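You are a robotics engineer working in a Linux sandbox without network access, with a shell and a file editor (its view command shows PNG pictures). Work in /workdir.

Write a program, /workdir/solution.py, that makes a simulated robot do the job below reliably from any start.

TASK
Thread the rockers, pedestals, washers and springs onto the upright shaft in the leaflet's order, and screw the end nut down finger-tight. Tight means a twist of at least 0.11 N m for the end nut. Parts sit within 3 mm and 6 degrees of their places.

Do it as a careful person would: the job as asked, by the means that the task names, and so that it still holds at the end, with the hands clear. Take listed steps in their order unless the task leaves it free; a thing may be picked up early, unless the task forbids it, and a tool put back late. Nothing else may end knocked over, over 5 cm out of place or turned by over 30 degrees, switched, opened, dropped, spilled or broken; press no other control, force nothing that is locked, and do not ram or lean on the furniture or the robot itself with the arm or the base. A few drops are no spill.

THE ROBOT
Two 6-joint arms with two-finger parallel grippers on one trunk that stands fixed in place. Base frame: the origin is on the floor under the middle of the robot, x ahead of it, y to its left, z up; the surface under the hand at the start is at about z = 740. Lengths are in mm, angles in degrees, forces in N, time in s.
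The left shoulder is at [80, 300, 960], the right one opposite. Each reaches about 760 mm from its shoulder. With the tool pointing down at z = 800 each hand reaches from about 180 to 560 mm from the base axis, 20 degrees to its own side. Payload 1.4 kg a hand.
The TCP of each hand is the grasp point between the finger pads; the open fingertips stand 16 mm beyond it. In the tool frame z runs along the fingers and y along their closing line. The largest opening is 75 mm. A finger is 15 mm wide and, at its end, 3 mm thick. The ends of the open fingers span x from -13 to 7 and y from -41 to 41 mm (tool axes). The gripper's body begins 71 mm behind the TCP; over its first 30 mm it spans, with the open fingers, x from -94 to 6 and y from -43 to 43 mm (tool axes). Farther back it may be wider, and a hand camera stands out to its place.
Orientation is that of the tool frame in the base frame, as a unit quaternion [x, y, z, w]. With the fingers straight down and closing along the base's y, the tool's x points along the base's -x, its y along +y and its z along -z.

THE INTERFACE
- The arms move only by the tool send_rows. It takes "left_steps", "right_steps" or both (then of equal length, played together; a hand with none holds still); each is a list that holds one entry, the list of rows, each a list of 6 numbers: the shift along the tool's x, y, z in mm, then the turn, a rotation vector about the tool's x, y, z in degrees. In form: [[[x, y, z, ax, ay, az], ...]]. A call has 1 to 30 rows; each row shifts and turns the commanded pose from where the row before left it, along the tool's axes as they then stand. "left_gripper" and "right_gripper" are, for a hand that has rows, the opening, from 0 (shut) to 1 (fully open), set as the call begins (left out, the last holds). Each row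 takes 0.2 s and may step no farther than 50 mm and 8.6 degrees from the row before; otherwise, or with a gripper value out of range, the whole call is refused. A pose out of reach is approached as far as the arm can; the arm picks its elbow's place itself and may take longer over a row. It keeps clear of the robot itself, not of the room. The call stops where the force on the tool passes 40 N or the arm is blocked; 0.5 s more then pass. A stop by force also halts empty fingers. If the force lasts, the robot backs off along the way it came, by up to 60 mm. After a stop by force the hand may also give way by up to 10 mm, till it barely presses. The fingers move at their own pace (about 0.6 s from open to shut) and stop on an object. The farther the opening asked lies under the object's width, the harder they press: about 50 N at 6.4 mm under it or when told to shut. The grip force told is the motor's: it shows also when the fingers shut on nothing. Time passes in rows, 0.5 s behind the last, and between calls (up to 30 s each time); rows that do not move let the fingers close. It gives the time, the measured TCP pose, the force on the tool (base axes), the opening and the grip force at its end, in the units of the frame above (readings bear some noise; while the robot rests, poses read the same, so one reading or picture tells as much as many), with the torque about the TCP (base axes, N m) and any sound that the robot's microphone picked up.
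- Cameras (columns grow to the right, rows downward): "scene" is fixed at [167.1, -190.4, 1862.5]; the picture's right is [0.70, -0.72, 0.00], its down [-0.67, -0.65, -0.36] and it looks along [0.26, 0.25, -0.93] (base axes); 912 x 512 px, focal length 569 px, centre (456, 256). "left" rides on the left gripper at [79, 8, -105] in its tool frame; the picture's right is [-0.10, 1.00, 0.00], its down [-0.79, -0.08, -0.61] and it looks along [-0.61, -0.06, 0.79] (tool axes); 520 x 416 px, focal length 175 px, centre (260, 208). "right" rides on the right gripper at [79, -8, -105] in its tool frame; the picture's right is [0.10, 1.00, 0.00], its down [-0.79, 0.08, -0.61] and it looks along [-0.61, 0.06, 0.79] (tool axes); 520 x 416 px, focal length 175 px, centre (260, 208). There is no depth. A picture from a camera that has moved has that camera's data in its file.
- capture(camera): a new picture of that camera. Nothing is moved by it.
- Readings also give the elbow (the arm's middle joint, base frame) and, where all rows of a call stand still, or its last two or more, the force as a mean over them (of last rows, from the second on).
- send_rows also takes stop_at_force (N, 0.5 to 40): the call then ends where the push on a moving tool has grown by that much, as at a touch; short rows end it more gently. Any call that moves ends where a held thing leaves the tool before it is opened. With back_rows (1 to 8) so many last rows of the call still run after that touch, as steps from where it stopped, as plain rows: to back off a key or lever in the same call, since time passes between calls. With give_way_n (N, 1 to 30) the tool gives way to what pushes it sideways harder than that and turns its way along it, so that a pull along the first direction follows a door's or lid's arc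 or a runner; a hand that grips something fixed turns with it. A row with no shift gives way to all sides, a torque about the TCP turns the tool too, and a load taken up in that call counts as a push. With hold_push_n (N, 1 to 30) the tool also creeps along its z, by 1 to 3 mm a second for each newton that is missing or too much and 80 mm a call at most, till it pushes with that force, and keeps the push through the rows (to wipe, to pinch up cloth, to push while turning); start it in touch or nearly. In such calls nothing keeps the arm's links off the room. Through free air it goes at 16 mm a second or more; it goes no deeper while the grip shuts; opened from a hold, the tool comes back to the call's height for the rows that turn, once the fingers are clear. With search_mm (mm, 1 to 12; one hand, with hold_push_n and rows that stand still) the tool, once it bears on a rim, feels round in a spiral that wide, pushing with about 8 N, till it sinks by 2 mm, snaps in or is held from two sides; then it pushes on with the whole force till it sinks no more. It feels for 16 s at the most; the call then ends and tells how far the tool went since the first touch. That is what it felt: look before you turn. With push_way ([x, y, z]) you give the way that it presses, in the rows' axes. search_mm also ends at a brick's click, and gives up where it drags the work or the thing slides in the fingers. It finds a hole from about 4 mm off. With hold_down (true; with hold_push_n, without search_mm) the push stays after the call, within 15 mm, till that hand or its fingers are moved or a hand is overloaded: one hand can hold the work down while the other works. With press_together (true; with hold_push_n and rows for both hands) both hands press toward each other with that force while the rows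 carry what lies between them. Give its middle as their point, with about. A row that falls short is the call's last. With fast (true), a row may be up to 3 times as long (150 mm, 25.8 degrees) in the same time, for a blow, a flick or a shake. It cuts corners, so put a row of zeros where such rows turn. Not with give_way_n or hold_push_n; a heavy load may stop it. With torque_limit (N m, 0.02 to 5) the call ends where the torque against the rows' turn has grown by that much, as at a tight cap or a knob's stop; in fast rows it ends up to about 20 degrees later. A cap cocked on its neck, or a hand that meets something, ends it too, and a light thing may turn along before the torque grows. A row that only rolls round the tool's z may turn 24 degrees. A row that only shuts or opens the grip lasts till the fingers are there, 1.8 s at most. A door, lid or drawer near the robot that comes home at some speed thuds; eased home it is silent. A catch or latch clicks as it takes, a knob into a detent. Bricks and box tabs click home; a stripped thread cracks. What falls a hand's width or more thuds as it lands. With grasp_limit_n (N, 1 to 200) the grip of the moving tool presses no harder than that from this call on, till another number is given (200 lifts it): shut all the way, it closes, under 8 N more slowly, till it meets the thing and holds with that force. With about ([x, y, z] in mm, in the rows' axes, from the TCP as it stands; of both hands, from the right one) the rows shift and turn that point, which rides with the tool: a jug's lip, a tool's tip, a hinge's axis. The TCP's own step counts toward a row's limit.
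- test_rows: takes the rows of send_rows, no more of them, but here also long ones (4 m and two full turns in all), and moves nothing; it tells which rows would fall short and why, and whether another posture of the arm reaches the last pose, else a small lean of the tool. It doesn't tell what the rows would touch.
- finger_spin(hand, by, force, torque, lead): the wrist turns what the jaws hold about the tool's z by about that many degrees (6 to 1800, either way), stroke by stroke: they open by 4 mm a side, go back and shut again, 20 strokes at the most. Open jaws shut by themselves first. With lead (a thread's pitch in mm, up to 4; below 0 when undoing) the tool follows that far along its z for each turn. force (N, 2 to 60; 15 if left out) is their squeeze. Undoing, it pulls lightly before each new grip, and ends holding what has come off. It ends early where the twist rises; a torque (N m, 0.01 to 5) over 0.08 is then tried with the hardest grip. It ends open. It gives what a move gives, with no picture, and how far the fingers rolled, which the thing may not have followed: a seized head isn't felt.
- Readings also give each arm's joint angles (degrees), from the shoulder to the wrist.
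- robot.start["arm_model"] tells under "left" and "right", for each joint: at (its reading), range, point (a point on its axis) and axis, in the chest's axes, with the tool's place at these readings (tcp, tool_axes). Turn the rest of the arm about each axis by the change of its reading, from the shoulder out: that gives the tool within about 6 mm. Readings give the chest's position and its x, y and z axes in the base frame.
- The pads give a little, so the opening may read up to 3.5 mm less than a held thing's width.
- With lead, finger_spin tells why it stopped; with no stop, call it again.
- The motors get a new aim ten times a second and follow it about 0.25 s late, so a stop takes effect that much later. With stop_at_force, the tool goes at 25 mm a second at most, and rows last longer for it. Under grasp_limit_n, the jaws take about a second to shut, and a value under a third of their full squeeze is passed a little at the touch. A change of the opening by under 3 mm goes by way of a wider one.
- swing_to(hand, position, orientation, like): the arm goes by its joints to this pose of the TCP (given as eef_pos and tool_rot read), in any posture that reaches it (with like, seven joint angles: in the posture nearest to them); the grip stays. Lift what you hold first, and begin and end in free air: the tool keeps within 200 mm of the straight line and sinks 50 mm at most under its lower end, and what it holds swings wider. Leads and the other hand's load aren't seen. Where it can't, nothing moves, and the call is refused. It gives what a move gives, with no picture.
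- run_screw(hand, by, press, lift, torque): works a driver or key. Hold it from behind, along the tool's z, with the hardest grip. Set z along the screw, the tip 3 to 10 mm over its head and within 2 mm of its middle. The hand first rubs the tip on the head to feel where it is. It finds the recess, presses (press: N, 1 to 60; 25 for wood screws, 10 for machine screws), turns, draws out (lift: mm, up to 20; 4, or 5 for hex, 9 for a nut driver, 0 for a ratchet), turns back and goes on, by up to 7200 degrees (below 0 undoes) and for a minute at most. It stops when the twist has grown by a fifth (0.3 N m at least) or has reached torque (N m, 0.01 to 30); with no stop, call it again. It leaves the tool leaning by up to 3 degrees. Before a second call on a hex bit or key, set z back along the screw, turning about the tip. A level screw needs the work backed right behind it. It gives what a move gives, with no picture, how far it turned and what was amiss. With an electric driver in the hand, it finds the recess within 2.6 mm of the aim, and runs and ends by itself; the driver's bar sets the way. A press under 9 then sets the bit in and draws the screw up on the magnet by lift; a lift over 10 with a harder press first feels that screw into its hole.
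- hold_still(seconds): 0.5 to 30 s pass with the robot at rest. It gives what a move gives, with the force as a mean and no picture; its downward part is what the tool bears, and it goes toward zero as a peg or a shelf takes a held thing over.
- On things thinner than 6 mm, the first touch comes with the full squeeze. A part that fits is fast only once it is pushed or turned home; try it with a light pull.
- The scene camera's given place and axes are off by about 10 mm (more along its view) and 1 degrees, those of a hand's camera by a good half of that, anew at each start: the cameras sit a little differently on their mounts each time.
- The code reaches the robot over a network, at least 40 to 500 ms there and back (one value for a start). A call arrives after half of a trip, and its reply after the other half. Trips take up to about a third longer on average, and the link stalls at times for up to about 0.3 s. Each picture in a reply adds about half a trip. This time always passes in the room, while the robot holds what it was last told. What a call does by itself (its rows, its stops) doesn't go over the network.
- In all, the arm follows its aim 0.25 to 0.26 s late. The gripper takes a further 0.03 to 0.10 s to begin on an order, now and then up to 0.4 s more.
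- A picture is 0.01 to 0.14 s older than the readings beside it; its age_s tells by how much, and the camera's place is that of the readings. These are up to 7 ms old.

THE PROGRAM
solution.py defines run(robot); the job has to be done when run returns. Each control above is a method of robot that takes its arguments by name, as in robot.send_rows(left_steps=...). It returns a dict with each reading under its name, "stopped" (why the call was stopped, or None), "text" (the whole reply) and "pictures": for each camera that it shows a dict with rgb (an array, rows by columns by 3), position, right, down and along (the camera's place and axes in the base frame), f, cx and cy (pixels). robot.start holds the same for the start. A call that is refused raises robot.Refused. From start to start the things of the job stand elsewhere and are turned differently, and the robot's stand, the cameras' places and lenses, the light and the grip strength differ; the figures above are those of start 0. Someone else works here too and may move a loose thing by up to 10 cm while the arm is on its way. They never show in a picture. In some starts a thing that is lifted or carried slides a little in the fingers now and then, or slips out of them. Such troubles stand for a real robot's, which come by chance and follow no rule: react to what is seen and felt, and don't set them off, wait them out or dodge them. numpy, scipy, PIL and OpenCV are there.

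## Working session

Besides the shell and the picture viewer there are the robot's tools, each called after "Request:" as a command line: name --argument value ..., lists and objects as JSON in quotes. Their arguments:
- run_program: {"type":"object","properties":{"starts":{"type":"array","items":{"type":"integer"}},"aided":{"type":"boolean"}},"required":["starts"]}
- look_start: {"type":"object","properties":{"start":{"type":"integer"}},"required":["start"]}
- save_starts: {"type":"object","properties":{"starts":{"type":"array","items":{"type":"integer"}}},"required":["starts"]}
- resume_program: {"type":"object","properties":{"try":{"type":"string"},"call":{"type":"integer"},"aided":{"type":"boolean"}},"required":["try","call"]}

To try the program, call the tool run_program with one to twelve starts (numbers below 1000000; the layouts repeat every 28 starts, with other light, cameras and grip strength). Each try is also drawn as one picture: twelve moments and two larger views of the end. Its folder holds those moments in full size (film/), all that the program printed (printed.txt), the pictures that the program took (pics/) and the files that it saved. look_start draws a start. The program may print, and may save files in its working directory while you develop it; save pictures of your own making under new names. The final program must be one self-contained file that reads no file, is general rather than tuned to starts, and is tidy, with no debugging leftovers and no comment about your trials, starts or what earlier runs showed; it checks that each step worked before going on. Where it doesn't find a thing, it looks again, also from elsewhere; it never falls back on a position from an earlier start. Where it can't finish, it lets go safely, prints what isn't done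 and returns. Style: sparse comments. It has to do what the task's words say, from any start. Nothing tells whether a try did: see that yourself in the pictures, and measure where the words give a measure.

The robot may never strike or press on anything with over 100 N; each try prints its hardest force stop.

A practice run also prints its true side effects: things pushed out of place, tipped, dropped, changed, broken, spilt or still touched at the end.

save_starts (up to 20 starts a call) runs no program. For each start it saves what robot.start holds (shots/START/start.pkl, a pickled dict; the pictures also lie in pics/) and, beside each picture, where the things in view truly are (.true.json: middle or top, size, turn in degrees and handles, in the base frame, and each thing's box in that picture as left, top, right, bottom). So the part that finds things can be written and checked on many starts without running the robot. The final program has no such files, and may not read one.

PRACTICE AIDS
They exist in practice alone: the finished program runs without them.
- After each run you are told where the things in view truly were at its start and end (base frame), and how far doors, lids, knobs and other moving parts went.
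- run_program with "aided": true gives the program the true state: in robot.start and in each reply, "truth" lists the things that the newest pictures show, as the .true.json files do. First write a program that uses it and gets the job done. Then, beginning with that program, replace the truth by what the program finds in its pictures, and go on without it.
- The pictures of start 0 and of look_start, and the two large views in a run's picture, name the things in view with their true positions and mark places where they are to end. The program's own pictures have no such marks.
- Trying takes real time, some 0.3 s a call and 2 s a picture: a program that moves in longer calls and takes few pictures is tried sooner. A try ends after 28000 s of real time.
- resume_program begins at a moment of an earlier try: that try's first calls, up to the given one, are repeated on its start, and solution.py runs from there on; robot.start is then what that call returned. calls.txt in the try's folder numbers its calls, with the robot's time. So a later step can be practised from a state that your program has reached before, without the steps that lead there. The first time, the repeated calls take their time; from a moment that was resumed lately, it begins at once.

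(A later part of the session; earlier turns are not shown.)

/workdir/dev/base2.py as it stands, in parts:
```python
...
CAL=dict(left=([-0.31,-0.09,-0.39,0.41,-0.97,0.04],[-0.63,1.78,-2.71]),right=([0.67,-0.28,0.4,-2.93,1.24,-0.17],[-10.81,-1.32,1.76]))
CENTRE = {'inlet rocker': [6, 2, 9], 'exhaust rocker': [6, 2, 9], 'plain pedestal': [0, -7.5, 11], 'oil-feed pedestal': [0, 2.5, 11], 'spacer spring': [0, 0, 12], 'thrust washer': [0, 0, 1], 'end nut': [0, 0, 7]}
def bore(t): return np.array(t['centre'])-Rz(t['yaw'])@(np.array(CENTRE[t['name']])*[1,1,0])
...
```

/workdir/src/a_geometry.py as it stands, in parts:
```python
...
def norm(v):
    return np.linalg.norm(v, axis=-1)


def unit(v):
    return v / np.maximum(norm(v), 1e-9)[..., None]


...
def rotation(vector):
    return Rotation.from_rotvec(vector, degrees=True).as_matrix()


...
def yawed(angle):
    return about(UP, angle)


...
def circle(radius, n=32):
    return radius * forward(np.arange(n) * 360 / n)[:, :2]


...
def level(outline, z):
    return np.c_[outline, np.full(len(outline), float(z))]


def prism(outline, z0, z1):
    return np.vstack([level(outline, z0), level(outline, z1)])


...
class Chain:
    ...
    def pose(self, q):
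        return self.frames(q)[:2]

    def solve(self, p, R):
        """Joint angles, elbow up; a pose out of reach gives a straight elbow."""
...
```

View /tmp/a.png

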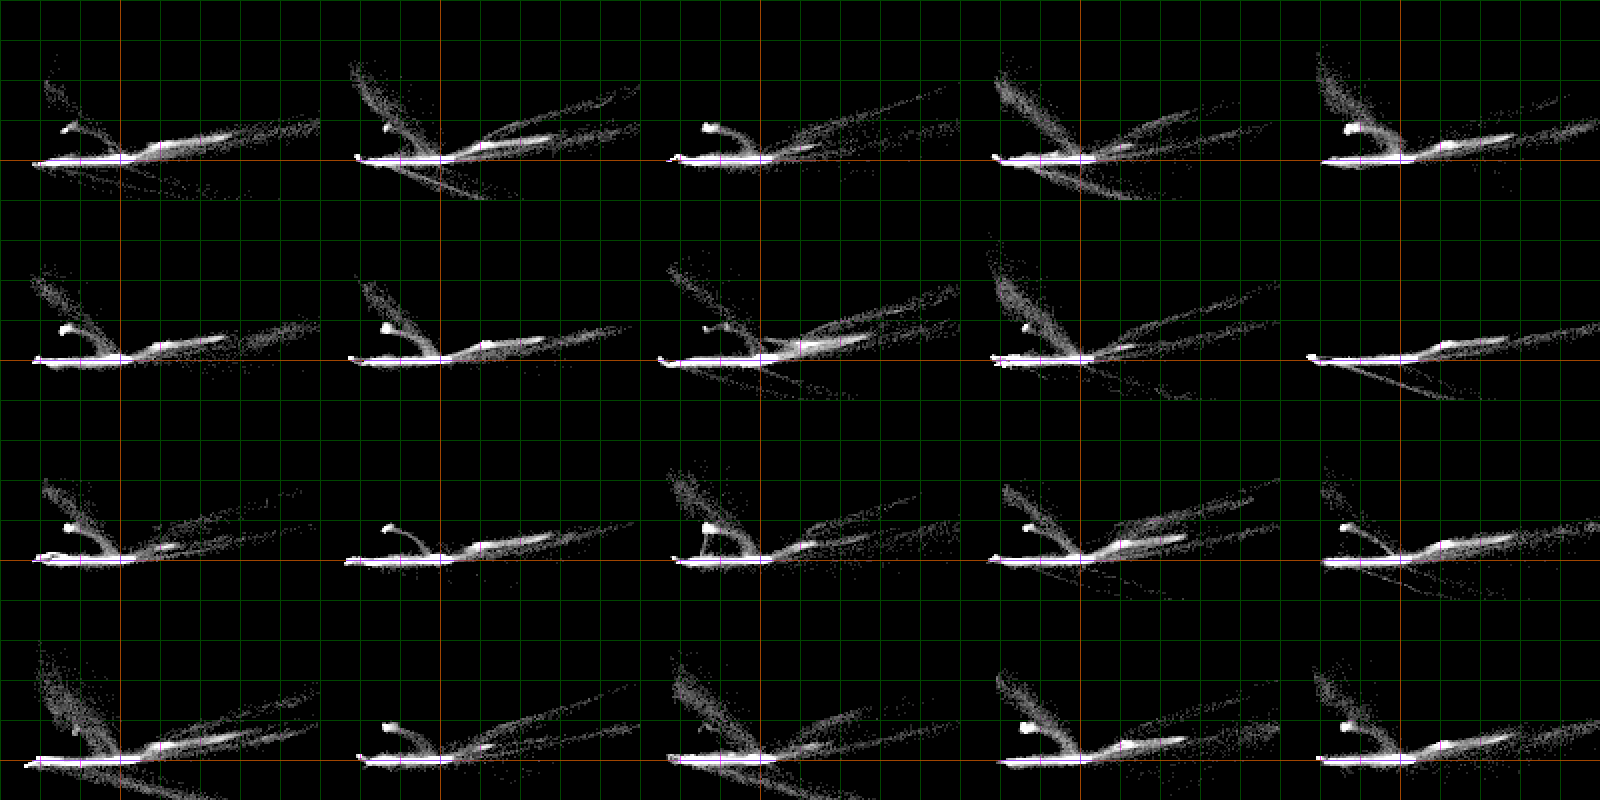

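```bash
cd /workdir && cat > src/b_shapes.py <<'E'


# ---------------------------------------------------------------- shapes

ANY, STEEL, GREEN, WARM, COPPER, BRASS = range(1, 7)


class Shape:
    """Convex pieces, each of one material, with flat marks on them and creases to follow."""

    def __init__(self, pieces, marks=(), creases=(), period=360, faint=()):
        self.materials = [material for material, _ in pieces]
        self.pieces = [np.asarray(points, float) for _, points in pieces]
        self.marks, self.period, self.faint = marks, period, faint
        self.points = np.vstack(self.pieces)
        self.middle = (self.points.min(0) + self.points.max(0)) / 2
        self.radius = norm(self.points - self.middle).max()
        self.height = self.points[:, 2].max()
        planes = [np.unique(ConvexHull(p).equations.round(5), axis=0) for p in self.pieces]
        self.planes = np.vstack(planes)
        self.first = np.cumsum([0] + [len(p) for p in planes[:-1]])
        self.starts = np.vstack([np.zeros((0, 3)), *creases])
        self.ends = np.vstack([np.zeros((0, 3))] + [np.roll(c, -1, 0) for c in creases])

    def hides(self, eye, points, grow=0.0):
        """Which points lie behind or inside the shape, all in its own frame."""
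        rays = points - eye
        normal, offset = self.planes[:, :3], self.planes[:, 3] - grow
        slope = rays @ normal.T
        slope[np.abs(slope) < 1e-9] = 1e-9
        along = -(normal @ eye + offset) / slope
        enter = np.maximum.reduceat(np.where(slope < 0, along, -np.inf), self.first, 1)
        leave = np.minimum.reduceat(np.where(slope > 0, along, np.inf), self.first, 1)
        return ((enter < leave) & (enter < 1 - 0.4 / norm(rays)[:, None]) & (leave > 0)).any(1)

    def edges(self, view, R, t, gap=2.0):
        """Points on the visible outlines and creases, with their normals in the picture."""
        starts, ends = [self.starts], [self.ends]
        for k, piece in enumerate(self.pieces):
            pixels, depth = view.project(piece @ R.T + t)
            if k not in self.faint and depth.min() > 15:
                hull = cv2.convexHull(pixels.astype(np.float32), returnPoints=False).ravel()
                starts.append(piece[hull])
                ends.append(piece[np.roll(hull, -1)])
        a, b = np.vstack(starts), np.vstack(ends)
        (ua, za), (ub, zb) = view.project(a @ R.T + t), view.project(b @ R.T + t)
        size = np.where(np.minimum(za, zb) > 15, np.minimum(norm(ub - ua), 600), 0)
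        steps = np.arange(gap / 2, size.sum(), gap)
        i = np.minimum(np.searchsorted(np.cumsum(size), steps), len(size) - 1)
        points = b[i] - ((np.cumsum(size)[i] - steps) / size[i])[:, None] * (b - a)[i]
        normals = unit((ub - ua)[i])[:, ::-1] * [1, -1]
        seen = ~self.hides(R.T @ (view.eye - t), points, -0.15)
        return points[seen], normals[seen]

    def paint(self, view, R, t, corner, size):
        """The materials as the view would show them, in a window of the picture."""
        image = np.zeros((size[1], size[0]), np.uint8)
        eye = R.T @ (view.eye - t)
        layers = [(norm(p.mean(0) - eye), m, p) for m, p in zip(self.materials, self.pieces)]
        layers.sort(key=lambda layer: (layer[1] == ANY, -layer[0]))
        layers += [(0, m, p) for m, p, side in self.marks if side * (eye[2] - p[0, 2]) > 0]
        for _, material, points in layers:
            pixels, depth = view.project(points @ R.T + t)
            if depth.min() > 5:
                pixels = np.clip(pixels - corner - 0.5, -2000, 2000)
                pixels += 0.4 * unit(pixels.mean(0) - pixels)
                hull = cv2.convexHull((pixels * 16).astype(np.int32))
                cv2.fillConvexPoly(image, hull, material, shift=4)
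        return image


def faces(outline, height):
    return [level(outline, 0), level(outline, height)]


def bore(material, radius, height):
    return [(material, face, side) for face, side in zip(faces(circle(radius), height), (-1, 1))]


def make_rocker():
    pieces = [prism(circle(15), 0, 18),
              prism([[12, 8], [43, 3], [47, -1], [38, -4], [12, -8.5]], 3, 15),
              prism([[37.5, -4], [47, -1], [46.5, -7.5], [42, -9.3], [38.5, -8.3]], 3, 15),
              prism([[-12, 7.5], [-25, 6], [-25, -6], [-12, -7.5]], 3.5, 14.5),
              rod(-28, 9, 6, -6, 7), rod(-28, 9, 6.6, 7, 12, 6), rod(-28, 9, 3.6, -14.5, 19)]
    return Shape([(STEEL, p) for p in pieces], bore(ANY, 12.5, 18) + bore(WARM, 9.5, 18),
                 faces(circle(15), 18) + faces(circle(11), 18))


def make_pedestal(nipple):
    arch = circle(16)[:17]
    pieces = [(STEEL, prism(np.vstack([arch, [[-16, -20], [16, -20]]]), 0, 22)),
              (STEEL, prism(box(-27, 27, -31, -20), 0, 22))]
    if nipple:
        pieces += [(BRASS, rod(0, 11, 7.8, 16, 25, 6)), (BRASS, rod(0, 11, 4.3, 25, 36))]
    foot = [[-16, -20], [-27, -20], [-27, -31], [27, -31], [27, -20], [16, -20]]
    return Shape(pieces, bore(ANY, 10.8, 22), faces(np.vstack([arch, foot]), 22) + faces(circle(10.8), 22))


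def make_fixture():
    corner = [[47, 57], [-47, 57], [-47, -57], [47, -57]]
    plate = np.vstack([circle(8, 16)[np.arange(4 * k, 4 * k + 5) % 16] + corner[k] for k in range(4)])
    shaft = np.vstack([prism(circle(9.5), 36, 270), level(circle(7.5), 272)])
    pieces = [(STEEL, prism(plate, 0, 10)), (STEEL, prism(circle(23), 10, 22)), (STEEL, prism(circle(19), 22, 33)),
              (STEEL, prism(circle(15.5), 33, 36)), (ANY, shaft), (ANY, prism(circle(5.9), 272, 288))]
    return Shape(pieces, creases=[level(plate, 10)], period=180, faint=(2, 3))


def make_rack():
    board = box(-22, 22, -126, 126)
    pegs = [prism(circle(12.25) + peg[:2], 6.5, 16) for peg in PEGS]
    return Shape([(WARM, p) for p in [prism(board, 0, 6.5)] + pegs], creases=[level(board, 6.5)],
                 period=180, faint=range(1, 6))


def make_hand(width):
    """The fingers and the body behind them, in the tool's frame."""
    finger = np.array([[5, 0, 14], [-5, 0, 14], [8, 0, 7], [-10, 0, 7], [5, 3, 14], [-5, 3, 14], [8, 5, 6],
                       [-59, 0, -65], [13, 0, -65], [13, 29, -65], [-59, 29, -65]]) + [0, width / 2, 0]
    body = prism(box(-94, 12, -50, 50), -130, -64)
    return Shape([(STEEL, finger), (STEEL, finger * [1, -1, 1]), (STEEL, body)], faint=(2,))


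PEGS = np.array([[0, 52 * k, 16] for k in range(-2, 3)], float)
HEX = circle(11, 6)
SHAPES = {
    "rocker": make_rocker(),
    "pedestal": make_pedestal(False),
    "oil pedestal": make_pedestal(True),
    "spring": Shape([(GREEN, prism(circle(13), 0, 24))], bore(ANY, 9, 24), period=0),
    "washer": Shape([(COPPER, prism(circle(16), 0, 2))], bore(ANY, 10.5, 2), faces(circle(10), 2), period=0),
    "nut": Shape([(BRASS, prism(circle(13), 0, 2)), (BRASS, prism(HEX, 2, 15))], bore(ANY, 5.5, 15),
                 [level(HEX, 15)] + faces(circle(5.6), 15), period=60),
    "fixture": make_fixture(),
    "rack": make_rack(),
}
COLLAR, SHOULDER, TIP = TABLE + 36, TABLE + 272, TABLE + 288
E
cat > src/c_view.py <<'E'


# ---------------------------------------------------------------- pictures

def ramp(value, low, high):
    return np.clip((value - low) / (high - low), 0, 1)


def blur(image, sigma):
    return cv2.GaussianBlur(image, (0, 0), sigma)


@dataclass(eq=False)
class Sighting:
    """A shape's pose in one view, with the picture's edges that bear it out."""
    view: "View"
    name: str
    R: np.ndarray
    t: np.ndarray
    points: np.ndarray = None
    normals: np.ndarray = None
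    pixels: np.ndarray = None
    weights: np.ndarray = None
    support: float = 0.0

    @property
    def shape(self):
        return SHAPES[self.name]


class View:
    """One picture and the camera's pose."""

    def __init__(self, picture, eye, R):
        self.eye, self.R = eye, R
        self.f, self.centre = picture["f"], np.array([picture["cx"], picture["cy"]])
        self.rgb = np.asarray(picture["rgb"], np.uint8)
        self.size = np.array(self.rgb.shape[1::-1])
        self.blind = np.zeros(self.rgb.shape[:2], bool)
        red, green, blue = cv2.split(blur(self.rgb.astype(np.float32), 0.6))
        self.contrast = np.dstack([(red + green + blue) / 3, 2 * blur(red - blue, 0.6),
                                   3 * blur(green - (red + blue) / 2, 0.6)])

    def project(self, points):
        d = (points - self.eye) @ self.R
        return self.centre + self.f * d[..., :2] / np.maximum(d[..., 2:], 1e-3), d[..., 2]

    def on_plane(self, pixels, z):
        rays = np.concatenate([(pixels - self.centre) / self.f, np.ones_like(pixels[..., :1])], -1) @ self.R.T
        return self.eye + rays * ((z - self.eye[2]) / np.minimum(rays[..., 2], -1e-3))[..., None]

    def sample(self, image, pixels):
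        at = np.clip(pixels - 0.5, -5, 2000).astype(np.float32)
        return cv2.remap(image, at[..., 0], at[..., 1], cv2.INTER_LINEAR, borderMode=cv2.BORDER_REPLICATE)

    def shows(self, points):
        pixels, depth = self.project(points)
        inside = ((pixels > 3) & (pixels < self.size - 3)).all(-1) & (depth > 20)
        index = np.where(inside[..., None], pixels, 0).astype(int)
        return inside & ~self.blind[index[..., 1], index[..., 0]]

    def mask(self, shape, R, t, margin):
        cover = shape.paint(self, R, t, np.zeros(2), self.size)
        return cv2.dilate(cover, np.ones((2 * margin + 1,) * 2, np.uint8)) > 0

    def read_colours(self):
        """Rates each pixel for each material, by its colour against the table's."""
        red, green, blue = cv2.split(np.log(blur(self.rgb.astype(np.float32), 0.7) + 8))
        tint = np.dstack([red - blue, green - (red + blue) / 2])
        spots = self.on_plane(np.dstack(np.meshgrid(*map(np.arange, self.size))) + 0.5, TABLE)
        near = (np.abs(spots[..., :2] - [500, 0]) < [260, 520]).all(-1) & ~self.blind
        candidates = tint[near if near.sum() > 500 else ~self.blind]
        warmer = candidates[candidates[:, 0] > np.percentile(candidates[:, 0], 85) - 0.17]
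        tint -= np.median(warmer, 0)
        plain = ((np.abs(tint) < [0.13, 0.05]).all(-1) & ~self.blind).astype(np.float32)
        small = cv2.resize(np.dstack([tint[..., 0] * plain, plain]), None, fx=0.25, fy=0.25,
                           interpolation=cv2.INTER_AREA)
        drift = cv2.resize(blur(small, 5), tuple(self.size))
        a, b = tint[..., 0] - drift[..., 0] / (drift[..., 1] + 0.05), tint[..., 1]
        yellow = ramp(b / np.maximum(a, 0.05), 0.25, 0.32)
        rates = {STEEL: ramp(-a, 0.07, 0.17) * ramp(b, 0.15, 0.08),
                 GREEN: ramp(b - 0.5 * np.maximum(a, 0), 0.03, 0.13),
                 WARM: ramp(a, 0.06, 0.16),
                 COPPER: ramp(a, 0.25, 0.4) * (1 - yellow),
                 BRASS: ramp(a, 0.1, 0.25) * yellow}
        self.table = (1 - np.max(list(rates.values()), 0)) * ~self.blind
        self.rates = {material: (2 * rate - 1) * ~self.blind for material, rate in rates.items()}

    def window(self, shape, R, t, pad):
        pixels, depth = self.project(shape.points @ R.T + t)
        low = np.clip(pixels.min(0) - pad, 0, self.size).astype(int)
        high = np.clip(pixels.max(0) + pad + 1, 0, self.size).astype(int)
        if depth.min() < 10 or (high - low).min() <= 2 * pad:
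            return None
        return low, high - low, np.s_[low[1]:high[1], low[0]:high[0]]

    def judge(self, shape, R, t):
        """Agreement of colours: as a sum, as a mean, the table's share around, and the share in sight."""
        window = self.window(shape, R, t, 5)
        if window is None:
            return 0.0, -1.0, 0.0, 0.0
        corner, size, cut = window
        image, seen = shape.paint(self, R, t, corner, size), ~self.blind[cut]
        total = sum(self.rates[m][cut][image == m].sum() for m in self.rates)
        near, far = (cv2.dilate(image, np.ones((n, n), np.uint8)) > 0 for n in (5, 9))
        around = self.table[cut][far & ~near].sum() / max((far & ~near & seen).sum(), 1)
        body = np.vstack([p for m, p in zip(shape.materials, shape.pieces) if m != ANY])
        return total, total / max(((image > ANY) & seen).sum(), 1), around, self.shows(body @ R.T + t).mean()

    def slide(self, shape, R, t, reach):
        """Best agreement of colours as the shape slides over the picture, and the shift in pixels."""
        window = self.window(shape, R, t, 1)
        if window is None:
            return -np.inf, np.zeros(2)
        corner, size, _ = window
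        image = shape.paint(self, R, t, corner, size)
        low, high = np.maximum(corner - reach, 0), np.minimum(corner + size + reach, self.size)
        score = sum(cv2.matchTemplate(self.rates[m][low[1]:high[1], low[0]:high[0]],
                                      (image == m).astype(np.float32), cv2.TM_CCORR)
                    for m in self.rates if m in shape.materials or any(m == mark[0] for mark in shape.marks))
        _, best, _, at = cv2.minMaxLoc(score)
        return best, low + at - corner

    def brightness(self, points):
        return np.log(np.median(self.sample(self.contrast, self.project(points)[0][None])[0, :, 0]) + 8)

    def gradient(self, points, normals):
        """How far a point's image moves along its normal as the point moves."""
        pixels, depth = self.project(points)
        return (np.c_[self.f * normals, -((pixels - self.centre) * normals).sum(1)] / depth[:, None]) @ self.R.T

    def match(self, pixels, normals, reach):
        """Distance to the likeliest edge along each normal, and how distinct that edge is."""
        span = np.ceil(reach + 2)
        steps = np.arange(-span, span + 0.01, 0.5)
        profile = self.sample(self.contrast, pixels[:, None] + steps[:, None] * normals[:, None])
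        slope = norm(profile[:, 3:-1] - profile[:, 1:-3]) / (profile[..., :1].mean(1) + 14)
        before, peak, after = slope[:, :-2], slope[:, 1:-1], slope[:, 2:]
        at = steps[3:-3] + np.clip(0.25 * (after - before) / np.maximum(2 * peak - before - after, 1e-6), -0.3, 0.3)
        distinct = np.where((peak >= before) & (peak > after), peak ** 2 / (peak ** 2 + 0.06 ** 2), 0)
        best = np.arange(len(pixels)), (distinct * np.sqrt(peak) * np.exp(-1.5 * (at / reach) ** 2)).argmax(1)
        return at[best], distinct[best]

    def track(self, name, R, t, spread, reaches=(3, 2.5, 2, 1.5, 1.5), screens=(), axes=np.eye(3)):
        """Moves a shape onto the picture's edges. spread: leeway in mm and degrees along the given axes."""
        shape, seen = SHAPES[name], Sighting(self, name, R, t)
        basis = np.kron(np.eye(2), axes) * spread
        move = np.zeros(6)
        for reach in reaches:
            points, normals = shape.edges(self, seen.R, seen.t)
            placed = points @ seen.R.T + seen.t
            free = self.shows(placed)
            for screen, Rs, ts in screens:
                free &= ~screen.hides(Rs.T @ (self.eye - ts), (placed - ts) @ Rs, 1.0)
            if free.sum() < 10:
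                return Sighting(self, name, R, t)
            points, normals, placed = points[free], normals[free], placed[free]
            pixels = self.project(placed)[0]
            offset, distinct = self.match(pixels, normals, reach)
            J = self.gradient(placed, normals)
            J = np.c_[J, np.radians(np.cross(placed - seen.t, J))] @ basis
            step, trust = np.zeros(6), 4 * min(1, 30 / len(points))
            for _ in range(4):
                weights = trust * distinct / (1 + ((offset - J @ step) / (0.35 * reach)) ** 2)
                step = np.linalg.solve((J.T * weights) @ J + np.eye(6), (J.T * weights) @ offset - move)
            move += step
            seen = Sighting(self, name, rotation((basis @ move)[3:]) @ R, t + (basis @ move)[:3], points, normals,
                            pixels + offset[:, None] * normals, weights,
                            (distinct * (np.abs(offset - J @ step) < 1)).mean())
        return seen

    def seeds(self, materials, scale):
        """Places on the table where a patch of these materials of about this size stands out."""
        cell = max(3, scale / 4)
        x, y = np.meshgrid(np.arange(180, 860, cell), np.arange(-680, 680, cell))
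        spots = np.dstack([x, y, np.full(x.shape, TABLE + 10)])
        sharp = self.shows(spots) & (norm(spots - self.eye) < min(2.6 * (self.eye[2] - TABLE), 300 + 22 * scale))
        rate = np.max([self.rates[m] for m in materials], 0)
        patch = np.maximum(self.sample(rate, self.project(spots)[0]), 0) * sharp
        peak = blur(patch, scale / cell) - blur(patch, 2.2 * scale / cell)
        found = (peak == cv2.dilate(peak, np.ones((7, 7), np.uint8))) & (peak > 0.13)
        table = blur(self.sample(self.table, self.project(spots)[0]) * sharp, 3 * scale / cell)
        return spots[found & (table > 0.15)]

    def place(self, name, rest, spot, reach):
        """The best match of a shape, resting one way, near a spot on the table."""
        shape = SHAPES[name]
        period = shape.period if rest[2, 2] ** 2 > 0.9 else 360
        z = TABLE - (shape.points @ rest[2]).min()
        shift = int(reach * self.f / self.project(spot)[1]) + 2

        def attempt(yaw):
            R = yawed(yaw) @ rest
            t = np.r_[(spot - R @ shape.middle)[:2], z]
            score, moved = self.slide(shape, R, t, shift)
            return score, yaw, R, self.on_plane(self.project(t + 8 * UP)[0] + moved, z + 8) - 8 * UP

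        step = min(20, 1000 / shape.radius)
        best = max((attempt(yaw) for yaw in np.arange(0, max(period, 1), step)), key=lambda a: a[0])
        for part in (2, 4) if period else ():
            best = max([best] + [attempt(best[1] + way * step / part) for way in (-1, 1)], key=lambda a: a[0])
        return best[0], best[2], best[3]

    def detect(self, wanted):
        """Everything in the picture that matches one of the wanted (shape, way of resting) pairs."""
        found, taken, seeds = [], np.zeros_like(self.blind), {}
        for name, rest in wanted:
            if SEEDS[name] not in seeds:
                seeds[SEEDS[name]] = self.seeds(*SEEDS[name])
            for spot in seeds[SEEDS[name]]:
                score, R, t = self.place(name, rest, spot, 0.55 * min(SHAPES[name].radius, 130))
                if score > 8:
                    _, mean, around, share = self.judge(SHAPES[name], R, t)
                    if mean > 0.35 and around > 0.55 and share > 0.65:
                        found.append((score, name, R, t))
        sightings = []
        for _, name, R, t in sorted(found, key=lambda f: -f[0]):
            cover = self.mask(SHAPES[name], R, t, 0)
            if taken[cover].mean() < 0.35:
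                seen = self.track(name, R, t, [4, 4, 1, 1, 1, 8])
                if seen.support > 0.3:
                    taken |= cover
                    sightings.append(seen)
        return sightings


SEEDS = {"fixture": ((STEEL,), 36), "rack": ((WARM,), 22), "rocker": ((STEEL, COPPER), 12),
         "pedestal": ((STEEL, COPPER), 12), "spring": ((GREEN,), 9), "washer": ((COPPER,), 11), "nut": ((BRASS,), 8)}
E
cat > dev/lib.py <<'E'
import glob, pickle, json, time, sys, os
for _f in sorted(glob.glob('/workdir/src/*.py')): exec(compile(open(_f).read(), _f, 'exec'))
np.set_printoptions(precision=1, suppress=True, linewidth=200)
CENTRE = {'inlet rocker': [6, 2, 9], 'exhaust rocker': [6, 2, 9], 'plain pedestal': [0, -7.5, 11], 'oil-feed pedestal': [0, 2.5, 11], 'spacer spring': [0, 0, 12], 'thrust washer': [0, 0, 1]}
TNAME = {'inlet rocker': 'rocker', 'exhaust rocker': 'rocker', 'plain pedestal': 'pedestal', 'oil-feed pedestal': 'oil pedestal', 'spacer spring': 'spring', 'thrust washer': 'washer'}
def truth_pose(t):
    R = yawed(t['yaw']); return R, np.array(t['centre']) - R @ CENTRE[t['name']]
def pic_axes(pic): return Rotation.from_matrix(np.c_[pic['right'], pic['down'], pic['along']]).as_matrix()
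def overlay(view, objs, k=1, box=None, gamma=0.8, blind=True):
    im = (255*(view.rgb[:, :, ::-1]/255.)**gamma).astype(np.uint8)
    if blind: im[view.blind, 0] = im[view.blind, 0]*.7+76
    x0, y0, x1, y1 = box or (0, 0, im.shape[1], im.shape[0])
    M = np.float32([[k, 0, -x0*k + (k-1)/2], [0, k, -y0*k + (k-1)/2]])
    im = cv2.warpAffine(im, M, (int((x1-x0)*k), int((y1-y0)*k)), flags=cv2.INTER_CUBIC)
    for sh, R, t in objs:
        P, n = sh.edges(view, R, t, 1.5)
        if not len(P): continue
        uv, z = view.project(P @ R.T + t)
        for u in uv[(np.abs(uv) < 2000).all(1)]:
            cv2.circle(im, (int(((u[0]-x0)*k-.5)*8), int(((u[1]-y0)*k-.5)*8)), 6 if k > 1.5 else 2, (255, 255, 0), -1, cv2.LINE_AA, 3)
    return im
def label(im, s): im = np.ascontiguousarray(im); cv2.putText(im, s, (3, 13), 0, .45, (0, 0, 0), 3); cv2.putText(im, s, (3, 13), 0, .45, (0, 255, 255), 1); return im
def sheet(ims, n=None, path='/tmp/a.png'):
    h = max(i.shape[0] for i in ims); w = max(i.shape[1] for i in ims); n = n or max(1, 1600//w)
    ims = [np.pad(i, ((0, h-i.shape[0]), (0, w-i.shape[1]), (0, 0))) for i in ims]
    while len(ims) % n: ims.append(ims[0]*0)
    cv2.imwrite(path, np.vstack([np.hstack(ims[k:k+n]) for k in range(0, len(ims), n)]))
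E
cat > /tmp/d.py <<'E'
exec(open('/workdir/dev/lib.py').read())
ims=[]; W=[(n,np.eye(3)) for n in SEEDS]
for s in eval(sys.argv[1]):
    st=pickle.load(open(f'/workdir/shots/{s}/start.pkl','rb'))
    h='right' if s%2==0 else 'left'; pic=st['pictures'][h]; t0=time.time()
    v=View(pic,np.array(pic['position']),pic_axes(pic))
    v.blind=v.mask(make_hand(75),Rotation.from_quat(st[h+'_tool_rot']).as_matrix(),np.array(st[h+'_eef_pos']),6)
    v.read_colours(); t1=time.time(); S=v.detect(W)
    print(s,'%.2f %.2f'%(t1-t0,time.time()-t1),[(x.name[:3],*np.round(v.judge(x.shape,x.R,x.t)[1:3],2).tolist(),round(float(x.support),2)) for x in S])
    ims.append(label(overlay(v,[(x.shape,x.R,x.t) for x in S],1,(0,0,520,260)),str(s)))
sheet(ims)
E
OMP_NUM_THREADS=1 python /tmp/d.py "range(18)" | sed 's/0000[0-9]*//g;s/9999[0-9]*//g' | cut -c1-260
```

```text
0 0.09 1.27 [('rac', 0.91, 1.0, 0.65), ('fix', 0.71, 0.93, 0.48), ('roc', 0.62, 1.0, 0.72), ('ped', 0.79, 0.91, 0.8), ('spr', 0.96, 1.0, 0.96)]
1 0.05 1.45 [('fix', 0.7, 0.8, 0.46), ('roc', 0.75, 1.0, 0.68), ('ped', 0.58, 0.77, 0.52), ('roc', 0.44, 1.0, 0.72), ('roc', 0.51, 1.0, 0.79)]
2 0.06 1.07 [('rac', 0.99, 0.86, 0.64), ('ped', 0.85, 1.0, 0.79), ('spr', 0.99, 0.99, 0.96)]
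3 0.04 0.85 [('ped', 0.74, 1.0, 0.75), ('ped', 0.96, 0.57, 0.42), ('roc', 0.55, 1.0, 0.61), ('roc', 0.49, 1.0, 0.53), ('roc', 0.82, 1.0, 0.64)]
4 0.04 1.00 [('fix', 0.87, 0.54, 0.78), ('ped', 0.9, 1.0, 0.75), ('ped', 0.67, 0.87, 0.82)]
5 0.04 0.65 [('fix', 0.84, 0.72, 0.82), ('roc', 0.59, 1.0, 0.73), ('spr', 0.88, 1.0, 0.81), ('roc', 0.82, 0.99, 0.74), ('roc', 0.56, 1.0, 0.68)]
6 0.04 1.15 [('fix', 0.75, 0.95, 0.66), ('rac', 0.84, 1.0, 0.59), ('ped', 0.89, 1.0, 0.83), ('spr', 1.0, 1.0, 0.98), ('nut', 0.49, 1.0, 0.75)]
7 0.04 1.13 [('fix', 0.91, 0.77, 0.82), ('roc', 0.66, 1.0, 0.68), ('roc', 0.74, 1.0, 0.74), ('roc', 0.67, 1.0, 0.69), ('spr', 0.99, 1.0, 0.94)]
8 0.05 1.35 [('fix', 0.93, 0.57, 0.45), ('rac', 0.99, 0.9, 0.55), ('ped', 0.94, 1.0, 0.75), ('spr', 0.97, 1.0, 0.88), ('nut', 0.9, 0.98, 0.73)]
9 0.06 2.09 [('fix', 0.84, 0.79, 0.84), ('roc', 0.6, 1.0, 0.47), ('spr', 0.86, 1.0, 0.64), ('roc', 0.49, 1.0, 0.65)]
10 0.06 1.95 [('rac', 0.92, 1.0, 0.59), ('fix', 0.87, 0.82, 0.42), ('roc', 0.46, 1.0, 0.76), ('spr', 0.99, 1.0, 0.98), ('nut', 0.59, 1.0, 0.78)]
11 0.06 1.81 [('fix', 0.58, 0.9, 0.48), ('roc', 0.68, 1.0, 0.65), ('roc', 0.45, 1.0, 0.51), ('roc', 0.68, 1.0, 0.55), ('roc', 0.75, 1.0, 0.56), ('roc', 0.51, 1.0, 0.56)]
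12 0.06 2.36 [('rac', 0.93, 1.0, 0.67), ('fix', 0.81, 0.64, 0.39), ('ped', 0.86, 1.0, 0.76), ('roc', 0.9, 0.99, 0.68), ('roc', 0.7, 1.0, 0.73), ('ped', 0.93, 1.0, 0.81), ('spr', 0.99, 1.0, 0.96), ('spr', 0.96, 1.0, 0.94), ('nut', 0.76, 1.0, 0.82)]
13 0.06 2.09 [('rac', 0.67, 0.99, 0.47), ('roc', 0.73, 1.0, 0.65), ('roc', 0.64, 1.0, 0.64), ('roc', 0.51, 1.0, 0.67), ('roc', 0.78, 1.0, 0.63), ('nut', 0.8, 1.0, 0.83), ('roc', 0.43, 1.0, 0.73)]
14 0.06 1.87 [('rac', 0.98, 0.93, 0.68), ('fix', 0.92, 0.92, 0.54), ('ped', 0.97, 1.0, 0.68), ('nut', 0.94, 1.0, 0.65), ('spr', 1.0, 1.0, 0.98), ('spr', 0.99, 0.86, 0.97), ('roc', 0.58, 1.0, 0.66)]
15 0.06 1.90 [('fix', 0.9, 0.8, 0.63), ('ped', 0.8, 1.0, 0.76), ('roc', 0.79, 1.0, 0.68), ('roc', 0.61, 1.0, 0.75), ('roc', 0.86, 1.0, 0.73), ('roc', 0.46, 1.0, 0.69)]
16 0.06 1.57 [('fix', 0.9, 0.61, 0.82), ('roc', 0.94, 1.0, 0.79), ('spr', 1.0, 1.0, 0.98), ('nut', 0.91, 1.0, 0.89), ('spr', 1.0, 1.0, 0.98)]
17 0.06 1.92 [('rac', 0.71, 0.99, 0.5), ('roc', 0.81, 1.0, 0.77), ('roc', 0.58, 1.0, 0.75), ('roc', 0.81, 0.8, 0.76), ('roc', 0.45, 1.0, 0.73), ('roc', 0.6, 1.0, 0.67), ('roc', 0.78, 1.0, 0.77), ('spr', 1.0, 1.0, 0.98)]
```

View /tmp/a.png

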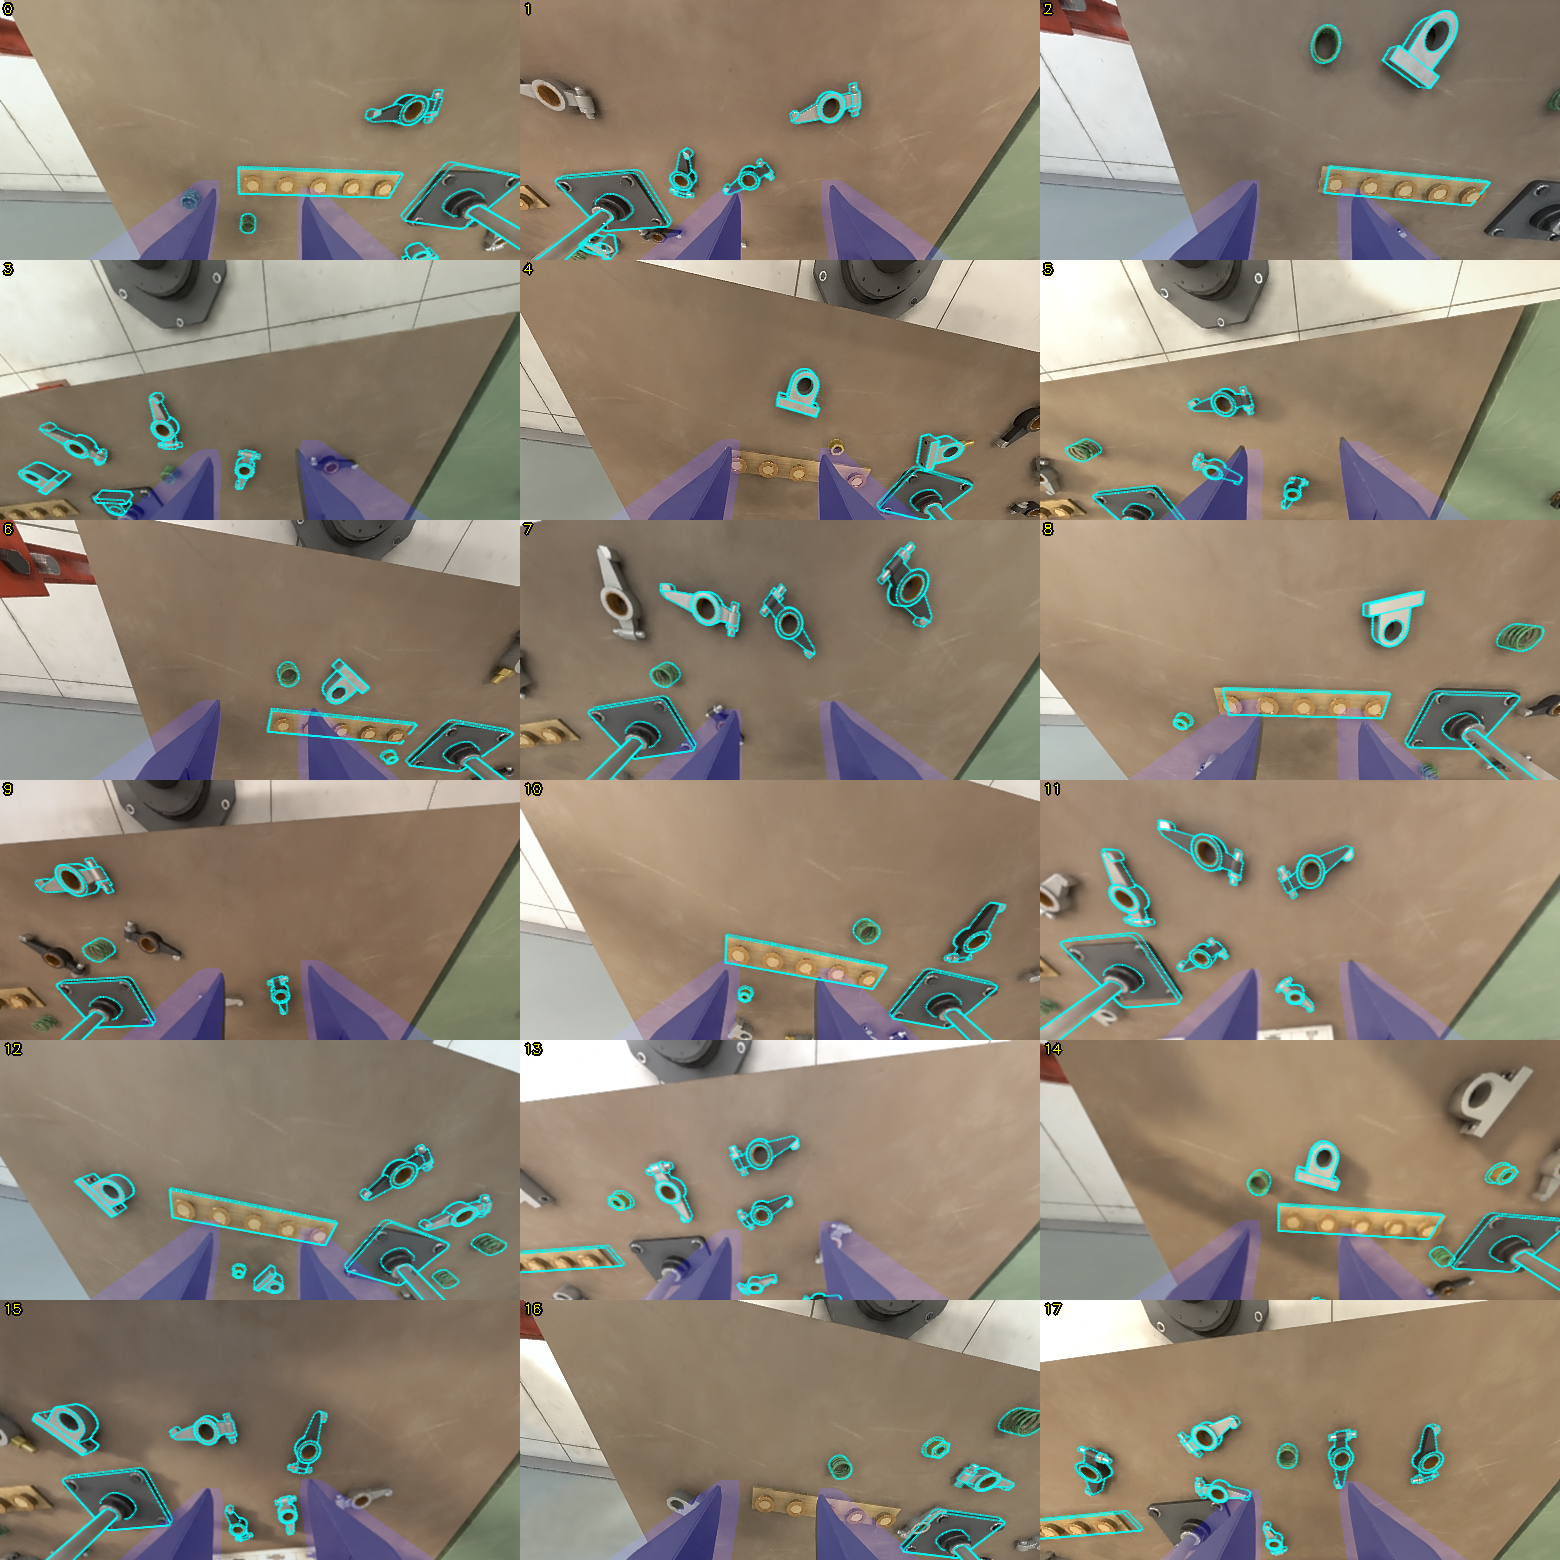

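```bash
cd /workdir; ls; ls src dev runs; wc -l src/*.py dev/*.py
```

```text
dev
pics
runs
shots
solution.py
src
start0
dev:
base0.py
base1.py
base2.py
cal1.py
dbg.py
geo.py
kin.py
lib.py
vis.py

runs:
003_start1
004_start1
005_start1
006_start1
006_start11
007_start1
008_start1
009_start1
010_start1
011_start1
012_start1
012_start2
012_start3

src:
a_geometry.py
b_shapes.py
c_view.py
  155 src/a_geometry.py
  137 src/b_shapes.py
  228 src/c_view.py
   32 dev/base0.py
   25 dev/base1.py
   39 dev/base2.py
    8 dev/cal1.py
   58 dev/dbg.py
   29 dev/geo.py
   33 dev/kin.py
   27 dev/lib.py
  116 dev/vis.py
  887 total
```

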